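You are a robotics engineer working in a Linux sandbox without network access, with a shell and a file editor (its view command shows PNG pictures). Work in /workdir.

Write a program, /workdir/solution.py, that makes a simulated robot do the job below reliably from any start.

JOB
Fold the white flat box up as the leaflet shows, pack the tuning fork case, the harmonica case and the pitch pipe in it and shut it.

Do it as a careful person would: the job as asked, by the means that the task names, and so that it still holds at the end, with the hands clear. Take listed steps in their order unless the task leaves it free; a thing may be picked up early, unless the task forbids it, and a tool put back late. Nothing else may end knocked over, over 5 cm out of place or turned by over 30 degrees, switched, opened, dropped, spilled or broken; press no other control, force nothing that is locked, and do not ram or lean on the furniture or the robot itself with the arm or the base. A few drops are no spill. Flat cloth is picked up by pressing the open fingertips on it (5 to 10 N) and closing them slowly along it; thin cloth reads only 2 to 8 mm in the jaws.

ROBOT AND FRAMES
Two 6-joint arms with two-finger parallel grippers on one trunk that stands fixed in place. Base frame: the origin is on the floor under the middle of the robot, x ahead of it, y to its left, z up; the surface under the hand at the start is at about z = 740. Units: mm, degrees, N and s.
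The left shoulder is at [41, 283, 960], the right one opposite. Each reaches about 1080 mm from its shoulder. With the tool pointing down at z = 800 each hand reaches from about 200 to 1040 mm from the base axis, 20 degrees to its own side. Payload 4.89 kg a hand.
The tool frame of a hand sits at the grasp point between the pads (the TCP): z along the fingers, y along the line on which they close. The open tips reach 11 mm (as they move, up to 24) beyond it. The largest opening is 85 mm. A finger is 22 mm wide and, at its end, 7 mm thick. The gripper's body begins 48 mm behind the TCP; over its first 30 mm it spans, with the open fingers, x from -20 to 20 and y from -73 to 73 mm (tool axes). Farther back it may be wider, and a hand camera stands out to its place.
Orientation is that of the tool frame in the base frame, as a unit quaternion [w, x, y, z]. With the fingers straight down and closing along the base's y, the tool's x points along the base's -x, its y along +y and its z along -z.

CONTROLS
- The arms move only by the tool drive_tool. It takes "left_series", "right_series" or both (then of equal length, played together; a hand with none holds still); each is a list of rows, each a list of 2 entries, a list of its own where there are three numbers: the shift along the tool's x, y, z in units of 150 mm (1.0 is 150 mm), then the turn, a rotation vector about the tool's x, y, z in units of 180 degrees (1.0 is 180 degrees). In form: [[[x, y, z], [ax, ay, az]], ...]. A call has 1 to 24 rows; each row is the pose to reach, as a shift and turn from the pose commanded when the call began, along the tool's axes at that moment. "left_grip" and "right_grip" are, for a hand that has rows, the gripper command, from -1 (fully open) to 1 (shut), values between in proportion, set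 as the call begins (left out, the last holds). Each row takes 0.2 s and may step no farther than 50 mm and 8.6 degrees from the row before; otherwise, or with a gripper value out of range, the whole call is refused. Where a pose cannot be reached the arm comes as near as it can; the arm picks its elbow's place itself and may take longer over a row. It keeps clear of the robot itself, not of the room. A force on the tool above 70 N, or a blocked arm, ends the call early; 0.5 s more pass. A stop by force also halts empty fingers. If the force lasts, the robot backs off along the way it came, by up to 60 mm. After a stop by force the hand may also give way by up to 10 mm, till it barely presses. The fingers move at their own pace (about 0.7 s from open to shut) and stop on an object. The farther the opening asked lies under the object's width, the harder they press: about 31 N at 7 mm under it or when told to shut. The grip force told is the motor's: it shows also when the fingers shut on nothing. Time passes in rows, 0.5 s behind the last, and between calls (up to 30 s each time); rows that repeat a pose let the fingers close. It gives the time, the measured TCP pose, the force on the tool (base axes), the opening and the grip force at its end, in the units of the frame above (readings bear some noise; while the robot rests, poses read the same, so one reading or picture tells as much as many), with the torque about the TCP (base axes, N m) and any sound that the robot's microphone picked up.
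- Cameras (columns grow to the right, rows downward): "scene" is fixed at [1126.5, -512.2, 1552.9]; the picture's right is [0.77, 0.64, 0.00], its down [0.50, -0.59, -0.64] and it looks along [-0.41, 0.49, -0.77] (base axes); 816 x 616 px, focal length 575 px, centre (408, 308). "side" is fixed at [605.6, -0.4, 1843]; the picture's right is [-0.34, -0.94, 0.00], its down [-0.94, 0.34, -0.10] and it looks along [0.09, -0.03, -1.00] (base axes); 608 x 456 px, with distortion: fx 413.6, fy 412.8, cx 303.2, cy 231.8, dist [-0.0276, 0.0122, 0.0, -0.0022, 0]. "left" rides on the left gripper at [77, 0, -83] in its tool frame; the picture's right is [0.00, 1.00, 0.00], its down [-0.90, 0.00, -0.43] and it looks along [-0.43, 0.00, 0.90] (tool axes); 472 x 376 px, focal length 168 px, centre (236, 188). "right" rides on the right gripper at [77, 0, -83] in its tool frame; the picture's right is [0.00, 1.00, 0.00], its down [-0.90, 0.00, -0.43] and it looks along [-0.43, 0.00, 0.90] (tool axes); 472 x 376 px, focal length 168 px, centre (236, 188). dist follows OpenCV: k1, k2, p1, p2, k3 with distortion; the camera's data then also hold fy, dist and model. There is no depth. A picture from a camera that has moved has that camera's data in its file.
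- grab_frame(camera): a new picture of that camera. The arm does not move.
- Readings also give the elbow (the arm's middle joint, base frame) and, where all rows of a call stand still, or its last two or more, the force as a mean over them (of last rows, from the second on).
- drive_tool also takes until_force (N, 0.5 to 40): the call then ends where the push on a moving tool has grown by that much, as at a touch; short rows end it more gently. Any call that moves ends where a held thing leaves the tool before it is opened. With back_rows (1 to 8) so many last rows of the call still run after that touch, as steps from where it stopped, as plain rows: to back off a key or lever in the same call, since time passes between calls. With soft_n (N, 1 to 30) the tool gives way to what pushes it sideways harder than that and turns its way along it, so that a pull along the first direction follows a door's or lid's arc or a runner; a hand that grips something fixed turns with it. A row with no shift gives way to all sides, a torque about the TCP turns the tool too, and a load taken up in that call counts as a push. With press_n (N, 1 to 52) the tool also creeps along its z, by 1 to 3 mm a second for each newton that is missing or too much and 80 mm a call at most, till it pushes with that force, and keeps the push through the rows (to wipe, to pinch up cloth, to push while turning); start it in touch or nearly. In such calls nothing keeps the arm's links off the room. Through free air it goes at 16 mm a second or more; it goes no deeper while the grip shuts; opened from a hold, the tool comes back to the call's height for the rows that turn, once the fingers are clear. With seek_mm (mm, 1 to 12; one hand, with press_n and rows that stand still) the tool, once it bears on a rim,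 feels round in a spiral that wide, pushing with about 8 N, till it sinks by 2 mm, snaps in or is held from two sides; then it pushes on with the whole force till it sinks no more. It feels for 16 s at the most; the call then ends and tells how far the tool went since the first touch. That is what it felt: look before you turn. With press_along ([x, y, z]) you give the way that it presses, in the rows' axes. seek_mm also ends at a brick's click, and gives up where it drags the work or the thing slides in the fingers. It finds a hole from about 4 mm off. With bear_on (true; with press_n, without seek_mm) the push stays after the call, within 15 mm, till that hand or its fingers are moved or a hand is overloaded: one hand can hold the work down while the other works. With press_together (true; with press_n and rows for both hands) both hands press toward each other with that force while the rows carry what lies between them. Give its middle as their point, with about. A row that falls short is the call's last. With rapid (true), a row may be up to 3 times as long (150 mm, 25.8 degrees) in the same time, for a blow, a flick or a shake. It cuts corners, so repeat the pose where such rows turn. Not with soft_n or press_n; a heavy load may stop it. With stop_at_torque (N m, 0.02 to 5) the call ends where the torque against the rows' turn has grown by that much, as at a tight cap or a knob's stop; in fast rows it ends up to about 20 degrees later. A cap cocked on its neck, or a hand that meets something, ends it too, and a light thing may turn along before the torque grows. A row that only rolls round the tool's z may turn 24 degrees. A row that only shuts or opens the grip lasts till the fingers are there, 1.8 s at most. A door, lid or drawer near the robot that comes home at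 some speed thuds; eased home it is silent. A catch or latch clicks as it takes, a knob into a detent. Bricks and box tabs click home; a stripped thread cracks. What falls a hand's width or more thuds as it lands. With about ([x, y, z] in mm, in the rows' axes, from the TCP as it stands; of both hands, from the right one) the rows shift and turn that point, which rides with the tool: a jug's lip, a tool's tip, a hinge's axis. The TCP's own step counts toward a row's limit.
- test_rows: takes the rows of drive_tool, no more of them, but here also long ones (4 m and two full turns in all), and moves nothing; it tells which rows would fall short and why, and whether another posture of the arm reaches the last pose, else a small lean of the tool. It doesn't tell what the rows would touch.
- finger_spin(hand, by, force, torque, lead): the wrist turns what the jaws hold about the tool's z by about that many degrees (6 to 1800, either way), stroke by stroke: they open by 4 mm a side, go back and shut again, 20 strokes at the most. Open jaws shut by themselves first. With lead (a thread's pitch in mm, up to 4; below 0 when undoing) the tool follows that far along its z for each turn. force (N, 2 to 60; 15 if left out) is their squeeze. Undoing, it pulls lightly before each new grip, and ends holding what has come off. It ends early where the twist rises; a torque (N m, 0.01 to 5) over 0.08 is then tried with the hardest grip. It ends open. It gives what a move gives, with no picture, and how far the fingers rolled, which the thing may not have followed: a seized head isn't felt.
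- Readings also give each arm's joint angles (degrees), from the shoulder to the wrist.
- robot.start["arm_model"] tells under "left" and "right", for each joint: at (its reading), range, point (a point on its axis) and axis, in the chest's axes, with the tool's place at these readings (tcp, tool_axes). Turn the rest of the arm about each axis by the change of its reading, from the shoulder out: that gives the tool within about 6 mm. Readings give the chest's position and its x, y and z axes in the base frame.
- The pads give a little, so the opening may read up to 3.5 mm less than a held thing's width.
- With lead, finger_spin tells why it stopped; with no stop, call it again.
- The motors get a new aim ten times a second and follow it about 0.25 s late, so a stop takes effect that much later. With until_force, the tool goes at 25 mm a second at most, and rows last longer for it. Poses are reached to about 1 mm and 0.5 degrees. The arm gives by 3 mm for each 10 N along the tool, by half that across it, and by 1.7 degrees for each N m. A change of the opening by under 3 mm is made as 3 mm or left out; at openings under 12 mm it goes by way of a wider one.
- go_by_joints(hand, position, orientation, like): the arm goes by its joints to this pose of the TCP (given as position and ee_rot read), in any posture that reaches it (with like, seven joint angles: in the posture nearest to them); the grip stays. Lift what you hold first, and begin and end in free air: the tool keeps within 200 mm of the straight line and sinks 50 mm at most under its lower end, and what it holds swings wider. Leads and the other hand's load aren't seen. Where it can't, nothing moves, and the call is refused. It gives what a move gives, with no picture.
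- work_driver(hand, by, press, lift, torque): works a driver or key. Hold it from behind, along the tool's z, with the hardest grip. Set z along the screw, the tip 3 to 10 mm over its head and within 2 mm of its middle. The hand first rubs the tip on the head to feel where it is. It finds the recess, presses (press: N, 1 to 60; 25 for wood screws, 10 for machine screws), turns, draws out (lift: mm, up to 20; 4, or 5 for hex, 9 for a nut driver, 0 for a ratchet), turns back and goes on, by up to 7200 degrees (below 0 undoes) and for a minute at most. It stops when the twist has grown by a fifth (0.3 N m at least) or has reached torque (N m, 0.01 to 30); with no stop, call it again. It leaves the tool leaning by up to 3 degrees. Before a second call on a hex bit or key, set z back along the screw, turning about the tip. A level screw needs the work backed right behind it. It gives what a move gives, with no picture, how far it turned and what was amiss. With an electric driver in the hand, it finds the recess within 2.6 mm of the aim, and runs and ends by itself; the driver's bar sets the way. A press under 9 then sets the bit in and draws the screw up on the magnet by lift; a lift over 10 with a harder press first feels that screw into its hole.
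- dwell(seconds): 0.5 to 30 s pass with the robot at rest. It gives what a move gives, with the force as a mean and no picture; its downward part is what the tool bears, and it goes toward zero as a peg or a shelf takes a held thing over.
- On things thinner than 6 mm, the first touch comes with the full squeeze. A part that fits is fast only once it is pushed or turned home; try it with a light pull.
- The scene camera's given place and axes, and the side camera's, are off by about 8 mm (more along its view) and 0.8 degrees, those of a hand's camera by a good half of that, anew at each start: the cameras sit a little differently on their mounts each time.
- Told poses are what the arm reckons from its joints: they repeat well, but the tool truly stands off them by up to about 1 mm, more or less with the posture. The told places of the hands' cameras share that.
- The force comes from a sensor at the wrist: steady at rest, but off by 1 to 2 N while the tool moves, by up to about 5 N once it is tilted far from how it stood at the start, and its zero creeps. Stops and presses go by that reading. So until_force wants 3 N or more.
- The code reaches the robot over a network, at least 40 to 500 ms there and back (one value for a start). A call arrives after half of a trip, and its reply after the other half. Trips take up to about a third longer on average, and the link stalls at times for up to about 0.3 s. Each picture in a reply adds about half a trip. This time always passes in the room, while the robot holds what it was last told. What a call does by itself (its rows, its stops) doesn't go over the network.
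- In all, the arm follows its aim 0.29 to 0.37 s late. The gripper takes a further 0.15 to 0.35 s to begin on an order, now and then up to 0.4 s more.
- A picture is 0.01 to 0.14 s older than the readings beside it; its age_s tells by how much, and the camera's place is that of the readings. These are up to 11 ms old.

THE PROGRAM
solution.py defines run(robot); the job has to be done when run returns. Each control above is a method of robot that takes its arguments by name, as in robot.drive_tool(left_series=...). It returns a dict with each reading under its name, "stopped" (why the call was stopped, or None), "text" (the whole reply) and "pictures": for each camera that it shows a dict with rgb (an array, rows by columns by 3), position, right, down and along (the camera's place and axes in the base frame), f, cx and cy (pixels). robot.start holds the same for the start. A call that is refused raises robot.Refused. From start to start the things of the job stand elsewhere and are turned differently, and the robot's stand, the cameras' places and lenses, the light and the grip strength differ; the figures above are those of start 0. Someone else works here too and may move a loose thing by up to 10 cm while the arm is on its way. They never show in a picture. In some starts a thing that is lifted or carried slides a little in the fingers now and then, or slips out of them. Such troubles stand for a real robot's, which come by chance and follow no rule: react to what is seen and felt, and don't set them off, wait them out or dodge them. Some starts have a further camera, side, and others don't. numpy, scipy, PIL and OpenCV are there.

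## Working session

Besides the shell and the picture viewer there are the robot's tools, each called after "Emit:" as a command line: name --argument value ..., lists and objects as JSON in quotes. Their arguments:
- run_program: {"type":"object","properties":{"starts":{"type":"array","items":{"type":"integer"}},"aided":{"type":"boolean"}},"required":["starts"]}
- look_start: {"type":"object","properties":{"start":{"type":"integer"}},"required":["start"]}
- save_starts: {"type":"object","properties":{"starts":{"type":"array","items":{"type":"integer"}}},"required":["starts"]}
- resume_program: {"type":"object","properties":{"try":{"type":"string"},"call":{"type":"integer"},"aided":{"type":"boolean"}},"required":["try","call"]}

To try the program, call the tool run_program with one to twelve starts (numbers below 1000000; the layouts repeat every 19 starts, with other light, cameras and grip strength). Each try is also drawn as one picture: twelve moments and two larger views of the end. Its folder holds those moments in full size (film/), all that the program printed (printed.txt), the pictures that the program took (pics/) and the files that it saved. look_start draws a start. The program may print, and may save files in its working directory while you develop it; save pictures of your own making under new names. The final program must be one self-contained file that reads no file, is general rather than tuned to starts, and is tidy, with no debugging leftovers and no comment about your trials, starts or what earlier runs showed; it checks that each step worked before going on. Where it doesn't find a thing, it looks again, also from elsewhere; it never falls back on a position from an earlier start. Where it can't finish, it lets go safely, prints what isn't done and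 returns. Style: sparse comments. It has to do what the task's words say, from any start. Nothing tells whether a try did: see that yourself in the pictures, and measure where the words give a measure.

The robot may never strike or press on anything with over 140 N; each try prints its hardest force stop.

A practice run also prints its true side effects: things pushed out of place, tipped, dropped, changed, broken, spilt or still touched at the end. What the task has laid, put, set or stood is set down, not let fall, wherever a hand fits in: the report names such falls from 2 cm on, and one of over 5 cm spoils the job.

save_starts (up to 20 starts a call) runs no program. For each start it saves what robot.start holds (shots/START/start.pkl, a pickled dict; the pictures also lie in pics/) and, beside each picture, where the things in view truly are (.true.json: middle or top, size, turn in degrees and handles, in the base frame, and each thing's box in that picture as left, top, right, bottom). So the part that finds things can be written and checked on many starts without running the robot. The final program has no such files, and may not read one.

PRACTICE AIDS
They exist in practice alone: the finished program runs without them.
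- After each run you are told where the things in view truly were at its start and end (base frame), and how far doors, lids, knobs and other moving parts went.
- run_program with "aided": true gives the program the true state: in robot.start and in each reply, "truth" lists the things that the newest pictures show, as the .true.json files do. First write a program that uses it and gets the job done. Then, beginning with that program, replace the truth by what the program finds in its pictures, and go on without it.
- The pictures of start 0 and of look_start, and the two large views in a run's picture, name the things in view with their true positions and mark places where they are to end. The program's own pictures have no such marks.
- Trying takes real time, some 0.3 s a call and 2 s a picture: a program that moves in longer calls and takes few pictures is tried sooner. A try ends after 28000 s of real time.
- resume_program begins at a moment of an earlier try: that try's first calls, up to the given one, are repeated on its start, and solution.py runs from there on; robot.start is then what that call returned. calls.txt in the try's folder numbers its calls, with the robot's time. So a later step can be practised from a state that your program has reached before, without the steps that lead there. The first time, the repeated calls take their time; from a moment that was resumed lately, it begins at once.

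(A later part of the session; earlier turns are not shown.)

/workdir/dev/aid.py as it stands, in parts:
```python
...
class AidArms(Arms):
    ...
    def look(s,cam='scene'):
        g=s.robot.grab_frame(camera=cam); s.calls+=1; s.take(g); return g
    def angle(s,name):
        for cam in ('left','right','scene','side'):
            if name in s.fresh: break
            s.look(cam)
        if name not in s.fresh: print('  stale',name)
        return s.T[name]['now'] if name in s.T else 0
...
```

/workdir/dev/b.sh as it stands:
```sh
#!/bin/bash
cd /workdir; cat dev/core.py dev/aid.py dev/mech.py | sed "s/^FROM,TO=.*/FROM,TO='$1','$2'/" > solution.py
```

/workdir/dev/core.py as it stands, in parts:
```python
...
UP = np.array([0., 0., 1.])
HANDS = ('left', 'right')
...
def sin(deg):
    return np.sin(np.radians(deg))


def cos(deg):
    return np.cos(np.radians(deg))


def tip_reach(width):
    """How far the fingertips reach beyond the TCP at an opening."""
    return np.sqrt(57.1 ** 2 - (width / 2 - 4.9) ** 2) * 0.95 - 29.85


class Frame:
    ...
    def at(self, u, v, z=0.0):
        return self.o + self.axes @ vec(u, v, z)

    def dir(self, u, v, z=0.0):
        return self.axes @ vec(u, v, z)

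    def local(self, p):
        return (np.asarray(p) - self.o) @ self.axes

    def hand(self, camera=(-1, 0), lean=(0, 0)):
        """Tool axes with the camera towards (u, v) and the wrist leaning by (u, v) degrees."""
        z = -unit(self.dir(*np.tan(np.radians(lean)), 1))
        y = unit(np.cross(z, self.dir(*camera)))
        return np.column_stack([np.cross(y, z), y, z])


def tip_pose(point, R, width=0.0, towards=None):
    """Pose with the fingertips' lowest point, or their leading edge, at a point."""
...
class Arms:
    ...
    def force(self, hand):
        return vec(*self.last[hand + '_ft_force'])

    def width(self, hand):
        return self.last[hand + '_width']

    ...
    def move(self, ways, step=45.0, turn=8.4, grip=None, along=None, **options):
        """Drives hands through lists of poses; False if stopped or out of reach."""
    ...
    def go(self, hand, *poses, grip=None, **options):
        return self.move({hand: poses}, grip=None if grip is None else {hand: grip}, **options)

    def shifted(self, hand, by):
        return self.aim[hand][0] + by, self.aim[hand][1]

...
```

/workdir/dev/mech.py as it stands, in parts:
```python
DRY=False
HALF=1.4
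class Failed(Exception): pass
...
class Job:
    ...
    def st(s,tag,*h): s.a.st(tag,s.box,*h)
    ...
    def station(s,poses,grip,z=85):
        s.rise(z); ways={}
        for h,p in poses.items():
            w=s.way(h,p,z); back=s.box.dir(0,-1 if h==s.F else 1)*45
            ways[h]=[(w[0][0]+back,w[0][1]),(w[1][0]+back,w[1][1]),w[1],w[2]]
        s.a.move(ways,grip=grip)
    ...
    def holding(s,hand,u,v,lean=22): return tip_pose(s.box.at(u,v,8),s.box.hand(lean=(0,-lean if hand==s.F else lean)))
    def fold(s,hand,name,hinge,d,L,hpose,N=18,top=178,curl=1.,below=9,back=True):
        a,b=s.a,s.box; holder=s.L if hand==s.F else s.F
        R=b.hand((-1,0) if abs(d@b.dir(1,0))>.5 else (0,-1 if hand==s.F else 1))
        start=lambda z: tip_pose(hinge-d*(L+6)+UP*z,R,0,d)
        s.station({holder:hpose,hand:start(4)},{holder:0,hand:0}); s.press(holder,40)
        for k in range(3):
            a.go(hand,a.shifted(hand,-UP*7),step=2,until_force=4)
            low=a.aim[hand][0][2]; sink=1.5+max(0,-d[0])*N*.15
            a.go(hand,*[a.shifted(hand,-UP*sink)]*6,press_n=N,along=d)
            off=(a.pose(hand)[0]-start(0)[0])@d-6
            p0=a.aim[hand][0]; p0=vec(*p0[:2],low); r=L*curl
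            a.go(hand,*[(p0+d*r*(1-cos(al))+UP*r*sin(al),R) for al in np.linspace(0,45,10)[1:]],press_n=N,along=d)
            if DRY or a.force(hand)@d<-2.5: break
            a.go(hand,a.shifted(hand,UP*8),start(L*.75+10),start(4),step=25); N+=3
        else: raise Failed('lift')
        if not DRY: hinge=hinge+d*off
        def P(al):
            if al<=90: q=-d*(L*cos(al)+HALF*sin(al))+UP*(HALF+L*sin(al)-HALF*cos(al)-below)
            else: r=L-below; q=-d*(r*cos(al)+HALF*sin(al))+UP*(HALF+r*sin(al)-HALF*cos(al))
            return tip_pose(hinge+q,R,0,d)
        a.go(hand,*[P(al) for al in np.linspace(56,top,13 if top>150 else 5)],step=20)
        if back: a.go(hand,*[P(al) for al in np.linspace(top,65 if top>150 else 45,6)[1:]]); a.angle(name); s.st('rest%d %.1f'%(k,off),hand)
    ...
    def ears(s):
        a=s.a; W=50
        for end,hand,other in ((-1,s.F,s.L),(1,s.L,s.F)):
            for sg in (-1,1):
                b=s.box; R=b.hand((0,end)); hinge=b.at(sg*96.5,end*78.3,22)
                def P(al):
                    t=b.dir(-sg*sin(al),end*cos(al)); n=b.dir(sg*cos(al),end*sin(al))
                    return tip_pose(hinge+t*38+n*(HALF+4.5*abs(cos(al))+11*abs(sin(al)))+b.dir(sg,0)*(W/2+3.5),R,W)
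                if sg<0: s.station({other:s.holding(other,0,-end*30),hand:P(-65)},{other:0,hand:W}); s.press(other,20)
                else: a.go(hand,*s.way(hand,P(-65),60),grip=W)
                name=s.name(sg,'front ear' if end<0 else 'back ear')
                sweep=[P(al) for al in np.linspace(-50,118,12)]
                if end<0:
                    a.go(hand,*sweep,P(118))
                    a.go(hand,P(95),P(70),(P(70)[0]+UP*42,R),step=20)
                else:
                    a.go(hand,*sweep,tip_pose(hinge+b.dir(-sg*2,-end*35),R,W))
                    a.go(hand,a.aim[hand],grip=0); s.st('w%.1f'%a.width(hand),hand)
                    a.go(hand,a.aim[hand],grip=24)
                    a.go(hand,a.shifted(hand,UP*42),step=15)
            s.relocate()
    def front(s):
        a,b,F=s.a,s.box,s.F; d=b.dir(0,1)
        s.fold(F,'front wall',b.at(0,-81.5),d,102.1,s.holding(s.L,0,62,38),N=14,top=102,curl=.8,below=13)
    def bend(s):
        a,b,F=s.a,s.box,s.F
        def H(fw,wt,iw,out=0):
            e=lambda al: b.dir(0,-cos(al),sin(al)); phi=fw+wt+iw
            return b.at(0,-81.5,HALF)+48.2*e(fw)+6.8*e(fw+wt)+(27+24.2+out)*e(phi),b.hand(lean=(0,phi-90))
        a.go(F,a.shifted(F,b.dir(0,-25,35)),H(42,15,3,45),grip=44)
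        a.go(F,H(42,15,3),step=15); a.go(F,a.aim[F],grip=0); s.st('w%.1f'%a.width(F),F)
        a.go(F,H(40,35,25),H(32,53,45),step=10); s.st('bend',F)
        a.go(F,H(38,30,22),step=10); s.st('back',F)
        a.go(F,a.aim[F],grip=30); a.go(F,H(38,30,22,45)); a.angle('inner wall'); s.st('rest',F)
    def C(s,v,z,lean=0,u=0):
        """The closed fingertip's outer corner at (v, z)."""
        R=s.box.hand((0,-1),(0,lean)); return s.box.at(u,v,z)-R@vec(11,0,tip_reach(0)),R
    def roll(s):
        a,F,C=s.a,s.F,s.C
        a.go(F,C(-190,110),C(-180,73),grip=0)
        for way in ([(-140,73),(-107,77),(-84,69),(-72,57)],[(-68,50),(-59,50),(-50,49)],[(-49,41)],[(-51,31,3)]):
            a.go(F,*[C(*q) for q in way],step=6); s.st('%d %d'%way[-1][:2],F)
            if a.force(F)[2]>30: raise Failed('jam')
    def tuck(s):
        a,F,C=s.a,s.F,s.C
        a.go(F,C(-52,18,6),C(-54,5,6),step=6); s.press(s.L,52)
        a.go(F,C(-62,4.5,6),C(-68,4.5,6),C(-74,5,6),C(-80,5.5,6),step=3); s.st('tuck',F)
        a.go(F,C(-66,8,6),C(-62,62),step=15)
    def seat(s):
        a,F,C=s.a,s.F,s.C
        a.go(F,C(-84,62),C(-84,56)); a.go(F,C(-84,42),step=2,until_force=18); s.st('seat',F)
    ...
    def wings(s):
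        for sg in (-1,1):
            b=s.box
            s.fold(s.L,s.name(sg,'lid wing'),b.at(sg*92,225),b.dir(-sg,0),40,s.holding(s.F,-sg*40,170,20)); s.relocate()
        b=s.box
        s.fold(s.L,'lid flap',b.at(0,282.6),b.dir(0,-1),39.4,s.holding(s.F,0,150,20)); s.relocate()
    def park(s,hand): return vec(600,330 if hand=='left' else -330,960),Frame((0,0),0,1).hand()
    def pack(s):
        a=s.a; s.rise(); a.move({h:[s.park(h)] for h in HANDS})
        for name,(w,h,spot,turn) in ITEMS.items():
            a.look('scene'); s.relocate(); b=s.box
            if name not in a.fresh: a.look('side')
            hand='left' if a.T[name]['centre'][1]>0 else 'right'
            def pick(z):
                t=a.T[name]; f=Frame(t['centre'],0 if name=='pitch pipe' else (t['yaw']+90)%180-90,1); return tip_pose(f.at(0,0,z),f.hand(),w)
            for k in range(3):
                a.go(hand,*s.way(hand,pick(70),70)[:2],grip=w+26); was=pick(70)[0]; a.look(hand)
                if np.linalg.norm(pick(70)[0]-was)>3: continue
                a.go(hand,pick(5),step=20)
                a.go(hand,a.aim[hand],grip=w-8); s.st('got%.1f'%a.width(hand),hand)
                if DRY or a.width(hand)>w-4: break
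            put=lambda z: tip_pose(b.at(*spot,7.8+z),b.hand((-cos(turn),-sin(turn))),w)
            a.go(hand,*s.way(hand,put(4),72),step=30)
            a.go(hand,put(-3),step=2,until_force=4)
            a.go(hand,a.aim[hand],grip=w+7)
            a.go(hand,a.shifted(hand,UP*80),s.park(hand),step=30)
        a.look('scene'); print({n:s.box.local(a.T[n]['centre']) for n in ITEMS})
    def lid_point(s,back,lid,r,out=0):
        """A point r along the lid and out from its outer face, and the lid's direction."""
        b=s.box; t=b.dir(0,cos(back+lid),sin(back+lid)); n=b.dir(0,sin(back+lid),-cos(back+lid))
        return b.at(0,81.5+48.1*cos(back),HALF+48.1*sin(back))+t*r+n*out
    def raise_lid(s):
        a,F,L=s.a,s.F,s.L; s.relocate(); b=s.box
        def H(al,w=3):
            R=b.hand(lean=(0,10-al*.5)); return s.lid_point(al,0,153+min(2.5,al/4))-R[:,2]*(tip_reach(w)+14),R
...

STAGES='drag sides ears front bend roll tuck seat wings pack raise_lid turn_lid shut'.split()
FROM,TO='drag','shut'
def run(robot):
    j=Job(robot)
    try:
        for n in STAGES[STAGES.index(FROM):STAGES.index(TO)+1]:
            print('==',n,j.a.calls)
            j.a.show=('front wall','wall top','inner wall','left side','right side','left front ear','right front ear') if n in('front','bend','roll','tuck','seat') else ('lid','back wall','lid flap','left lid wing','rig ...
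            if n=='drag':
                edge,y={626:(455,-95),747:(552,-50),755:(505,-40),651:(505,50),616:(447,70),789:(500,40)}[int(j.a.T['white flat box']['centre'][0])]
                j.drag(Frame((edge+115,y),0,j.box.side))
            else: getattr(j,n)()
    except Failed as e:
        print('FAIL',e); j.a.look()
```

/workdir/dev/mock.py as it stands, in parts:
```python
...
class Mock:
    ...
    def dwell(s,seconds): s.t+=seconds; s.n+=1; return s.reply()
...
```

View /workdir/runs/023_start11/film.png

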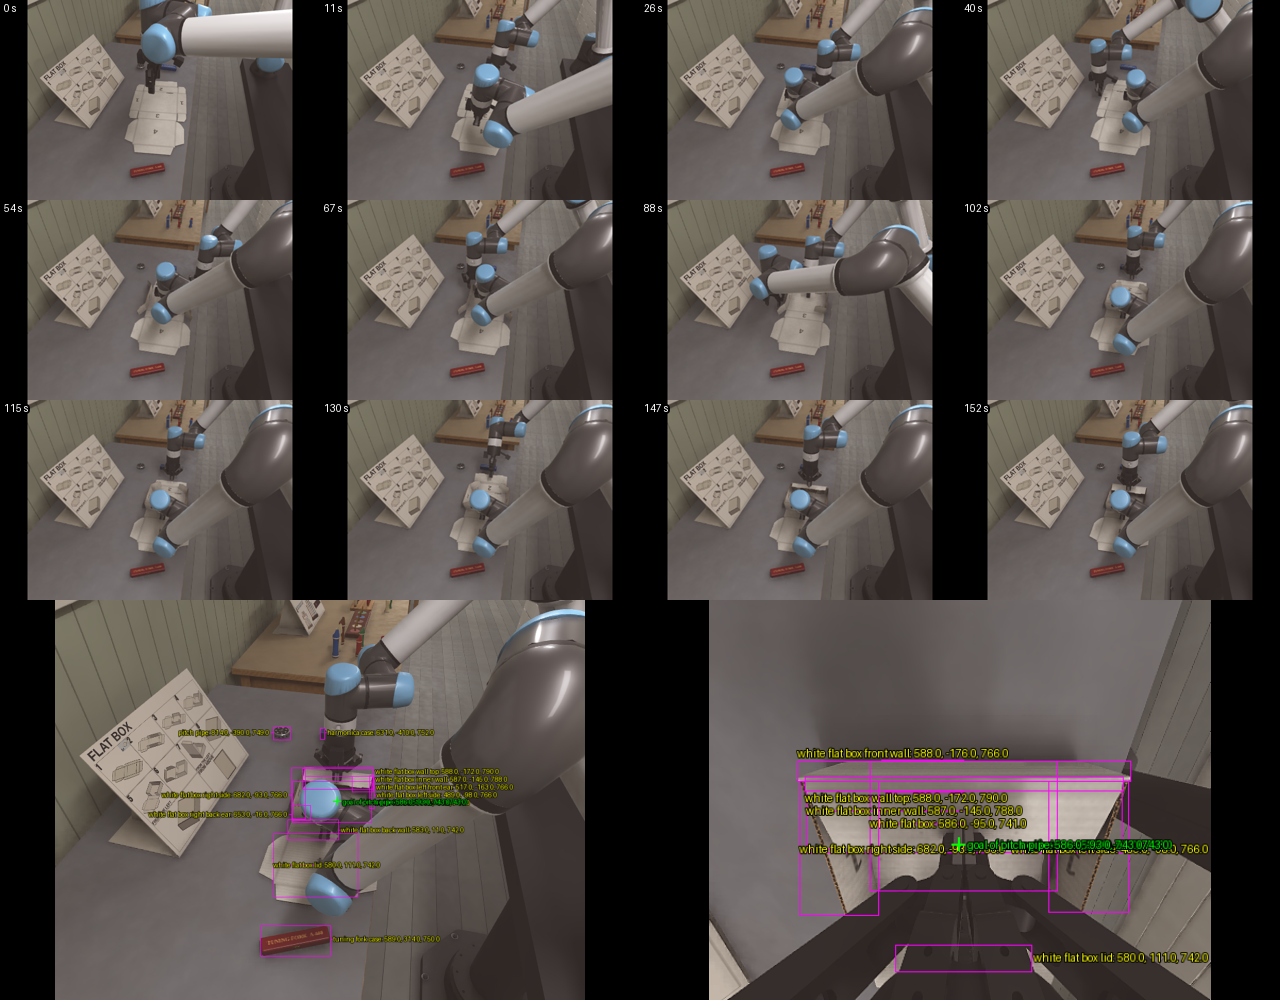

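```bash
cd /workdir; cp dev/mech.py dev/mech_v1.py; python3 - <<'E'
s=open('dev/mech.py').read()
def between(a,b,new):
    global s
    i=s.index(a); j=s.index(b,i); s=s[:i]+new+s[j:]
s=s.replace("""                if end<0:
                    a.go(hand,*sweep,P(118))""","""                if end<0 and s.EAR:
                    a.go(hand,*sweep,tip_pose(hinge+b.dir(-sg*16.5,-end*35),R,W))
                    a.go(hand,a.aim[hand],grip=36); a.angle(name); s.st('ear',hand)
                    a.go(hand,P(118),P(95),P(75),(P(75)[0]+UP*42,R),step=20,grip=W)
                elif end<0:
                    a.go(hand,*sweep,P(118))""")
between("    def front(s):","    def C(s,",'''    def front(s):
        a,F=s.a,s.F
        for k in range(3):
            b=s.box
            s.fold(F,'front wall',b.at(0,-81.5),b.dir(0,1),102.1,s.holding(s.L,0,62,38),N=15+2*k,top=102,curl=.8,below=13)
            def H(fw,wt,iw,out=0):
                e=lambda al: b.dir(0,-cos(al),sin(al)); phi=fw+wt+iw
                return b.at(0,-81.5,HALF)+48.2*e(fw)+6.8*e(fw+wt)+(27+24.2+out)*e(phi),b.hand(lean=(0,phi-90))
            a.go(F,a.shifted(F,b.dir(0,-25,35)),H(42,15,3,45),grip=50)
            a.go(F,H(42,15,3),step=15); a.go(F,a.aim[F],grip=0); s.st('w%.1f'%a.width(F),F)
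            if DRY or a.width(F)>1.5: break
        else: raise Failed('front')
        a.go(F,H(40,35,25),H(32,53,45),step=10); s.st('bend',F)
        a.go(F,H(38,30,22),step=10)
        a.go(F,a.aim[F],grip=30); a.go(F,H(38,30,22,45)); a.angle('inner wall'); s.st('rest',F)
''')
between("    def roll(s):","    def tuck(s):",'''    def roll(s):
        a,F,C=s.a,s.F,s.C
        a.go(F,C(-190,110),C(-180,73),grip=0)
        over=[(-84,69),(-72,57),(-68,50),(-59,50),(-52,48)]
        a.go(F,*[C(*q) for q in [(-140,73),(-107,77)]+over],step=7); s.st('over',F)
        for k in range(3):
            a.go(F,*[C(*q) for q in [(-70,58),(-84,69),(-92,72)]],step=7); s.st('ease',F)
            a.go(F,*[C(*q) for q in over],step=6); s.st('over',F)
            a.go(F,C(-49,41),step=6); s.st('down',F)
            if a.force(F)[2]<14: break
        else: raise Failed('jam')
        a.go(F,C(-51,31,3),step=6); s.st('in',F)
''')
s=s.replace("39.4,s.holding(s.F,0,150,20));","39.4,s.holding(s.F,0,150,20),top=s.FLAP);")
between("            for k in range(3):\n                a.go(hand,*s.way(hand,pick(70)","            a.go(hand,put(-3)",'''            put=lambda z: tip_pose(b.at(*spot,7.8+z),b.hand((-cos(turn),-sin(turn))),w)
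            for k in range(6):
                a.go(hand,*s.way(hand,pick(70),70)[:2],grip=w+26); was=pick(70)[0]; a.look(hand)
                if np.linalg.norm(pick(70)[0]-was)>3: continue
                a.go(hand,pick(5),step=20)
                a.go(hand,a.aim[hand],grip=w-8); s.st('got%.1f'%a.width(hand),hand)
                if (DRY or a.width(hand)>w-4) and a.go(hand,*s.way(hand,put(4),66),step=30): break
                a.look('scene')
''')
between("        def H(al,w=3):","STAGES=",'''        def H(al,flap,out=0):
            R=b.hand(lean=(0,90-al-flap)); return s.lid_point(al,0,153)-R[:,2]*(tip_reach(3)+18+out),R
        wall=tip_pose(b.at(0,-78.1,18),b.hand(),10); rest=s.FLAP*.52
        s.station({F:wall,L:H(0,rest,35)},{F:30,L:28}); a.go(L,H(0,rest),step=15)
        a.move({h:[a.aim[h]] for h in HANDS},grip={F:0,L:0}); s.st('w%.1f %.1f'%(a.width(F),a.width(L)),F,L)
        a.go(L,*[H(al,rest-al*.42) for al in np.linspace(0,72,12)[1:]]); a.look('scene'); s.st('lid up',F,L)
        a.go(L,H(60,42),H(48,58),H(36,74))
        a.go(L,a.aim[L],grip=30); a.go(L,H(36,74,45)); a.angle('back wall'); s.st('rest',L)
    def touch(s,point,normal,R,ys,width=0):
        corners=np.array([[x,y,tip_reach(width)] for x in (-11,11) for y in ys])@R.T
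        corner=corners[np.argmin(corners@normal)]; across=s.box.dir(1,0)
        return point-corner+across*(corner@across),R
    def S(s,be,r):
        b=s.box
        return s.touch(s.lid_point(90,be,r,HALF),b.dir(0,cos(be),sin(be)),b.hand(lean=(0,25)),(-42.5*s.ysign(),-49.5*s.ysign()),85)
    def ysign(s): return np.sign(s.box.hand()[:,1]@s.box.dir(0,1))
    def Q(s,v,z,lean):
        b=s.box; return s.touch(b.at(0,v,z),b.dir(0,-1),b.hand(lean=(0,-lean)),(-7,7))
    def turn_lid(s):
        a,F,L,b=s.a,s.F,s.L,s.box; Q=s.Q
        def K(v,z,lean=36,turn=0): return s.touch(b.at(0,v,z),b.dir(0,1),b.hand((-sin(turn),cos(turn)),(0,lean)),(-7,7) if turn else (0,))
        def arc(al,r=180,**k): return K(81.5+r*cos(al),r*sin(al),**k)
        a.go(L,K(320,170,20),K(310,19),grip=0)
        a.go(L,*[arc(al) for al in range(6,55,8)],step=20)
        R0,R1=a.aim[L][1],b.hand(lean=(0,25)); spin=Ro.from_matrix(R0.T@R1).as_rotvec()
        way=[]
        for t in np.linspace(0,1,7)[1:]:
            R=R0@Ro.from_rotvec(spin*t).as_matrix(); al,r=54+22*t,176-45*t
            way.append((b.at(0,81.5+r*cos(al)+9,r*sin(al)-4)-R[:,2]*tip_reach(0),R))
        a.go(L,*way,step=20); s.st('76',F,L)
        a.go(L,a.aim[L],grip=85); a.look('scene'); s.st('open',F,L)
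        a.go(L,s.S(2,110),s.S(10,98),s.S(18,88),step=15); a.look('scene'); s.st('18',F,L)
        a.go(F,a.aim[F],grip=26)
        a.go(F,a.shifted(F,UP*45),a.shifted(F,UP*45+b.dir(0,-70)))
        a.go(F,Q(-110,60,60),Q(-95,38,60),Q(-84,38,60),grip=0)
        a.go(L,*[s.S(be,max(78,88-(be-18)*.4)) for be in range(24,73,6)],step=10); a.look('scene'); s.st('72',F,L)
    def shut(s):
        a,F,L,b=s.a,s.F,s.L,s.box; Q=s.Q
        def G(be,flap):
            p=b.local(s.lid_point(90,be,153)+b.dir(0,-sin(be+flap),cos(be+flap))*20+b.dir(0,cos(be+flap),sin(be+flap))*HALF)
            return Q(p[1],p[2],25)
        a.go(F,Q(-130,45,55),Q(-130,110,35),Q(-95,112,25),G(72,35)); a.look(F)
        a.go(F,*[G(72,f) for f in range(45,106,10)],step=5); a.look(F); s.st('pushed',F,L); a.look('scene')
        a.move({L:[s.S(be,r) for be,r in ((75,77.2),(79,76))],F:[G(75,105),G(78,104)]},step=3); a.look(F); s.st('78',F,L)
        a.go(F,Q(-84,64,25),Q(-90,95,25),step=10); a.look(F); s.st('in',F,L); a.look('scene')
        a.go(F,Q(-48,95,25),Q(-48,86,25)); a.go(F,Q(-48,46,25),step=3,until_force=14); s.st('home',F,L); a.look('scene')
        a.go(F,Q(-48,100,25),step=10); a.look('scene'); s.st('F off',L)
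        a.go(L,a.shifted(L,b.dir(0,8,10)),a.shifted(L,b.dir(0,15,70)),step=10); a.look('scene'); a.angle('back wall'); s.st('free',L)
        a.move({h:[s.park(h)] for h in HANDS})
        for k in range(2):
            s.a.last=a.robot.dwell(seconds=5); a.look('scene'); a.angle('lid'); a.angle('back wall'); s.st('later')

''')
s=s.replace("sides ears front bend roll","sides ears front roll")
s=s.replace("    j=Job(robot)\n","    j=Job(robot); j.EAR,j.FLAP={626:(0,115),747:(1,115),755:(1,105),651:(0,125),616:(1,125),789:(0,105)}[int(j.a.T['white flat box']['centre'][0])]; print(j.EAR,j.FLAP)\n")
open('dev/mech.py','w').write(s)
E
dev/b.sh drag shut; python3 dev/mock.py 2 15 11 13 12 9 | tail -40
```

```text
start 2
 time 321 calls 176
start 15
 time 315 calls 175
start 11
 time 313 calls 169
start 13
 time 319 calls 175
start 12
 time 316 calls 169
start 9
 time 317 calls 181
```

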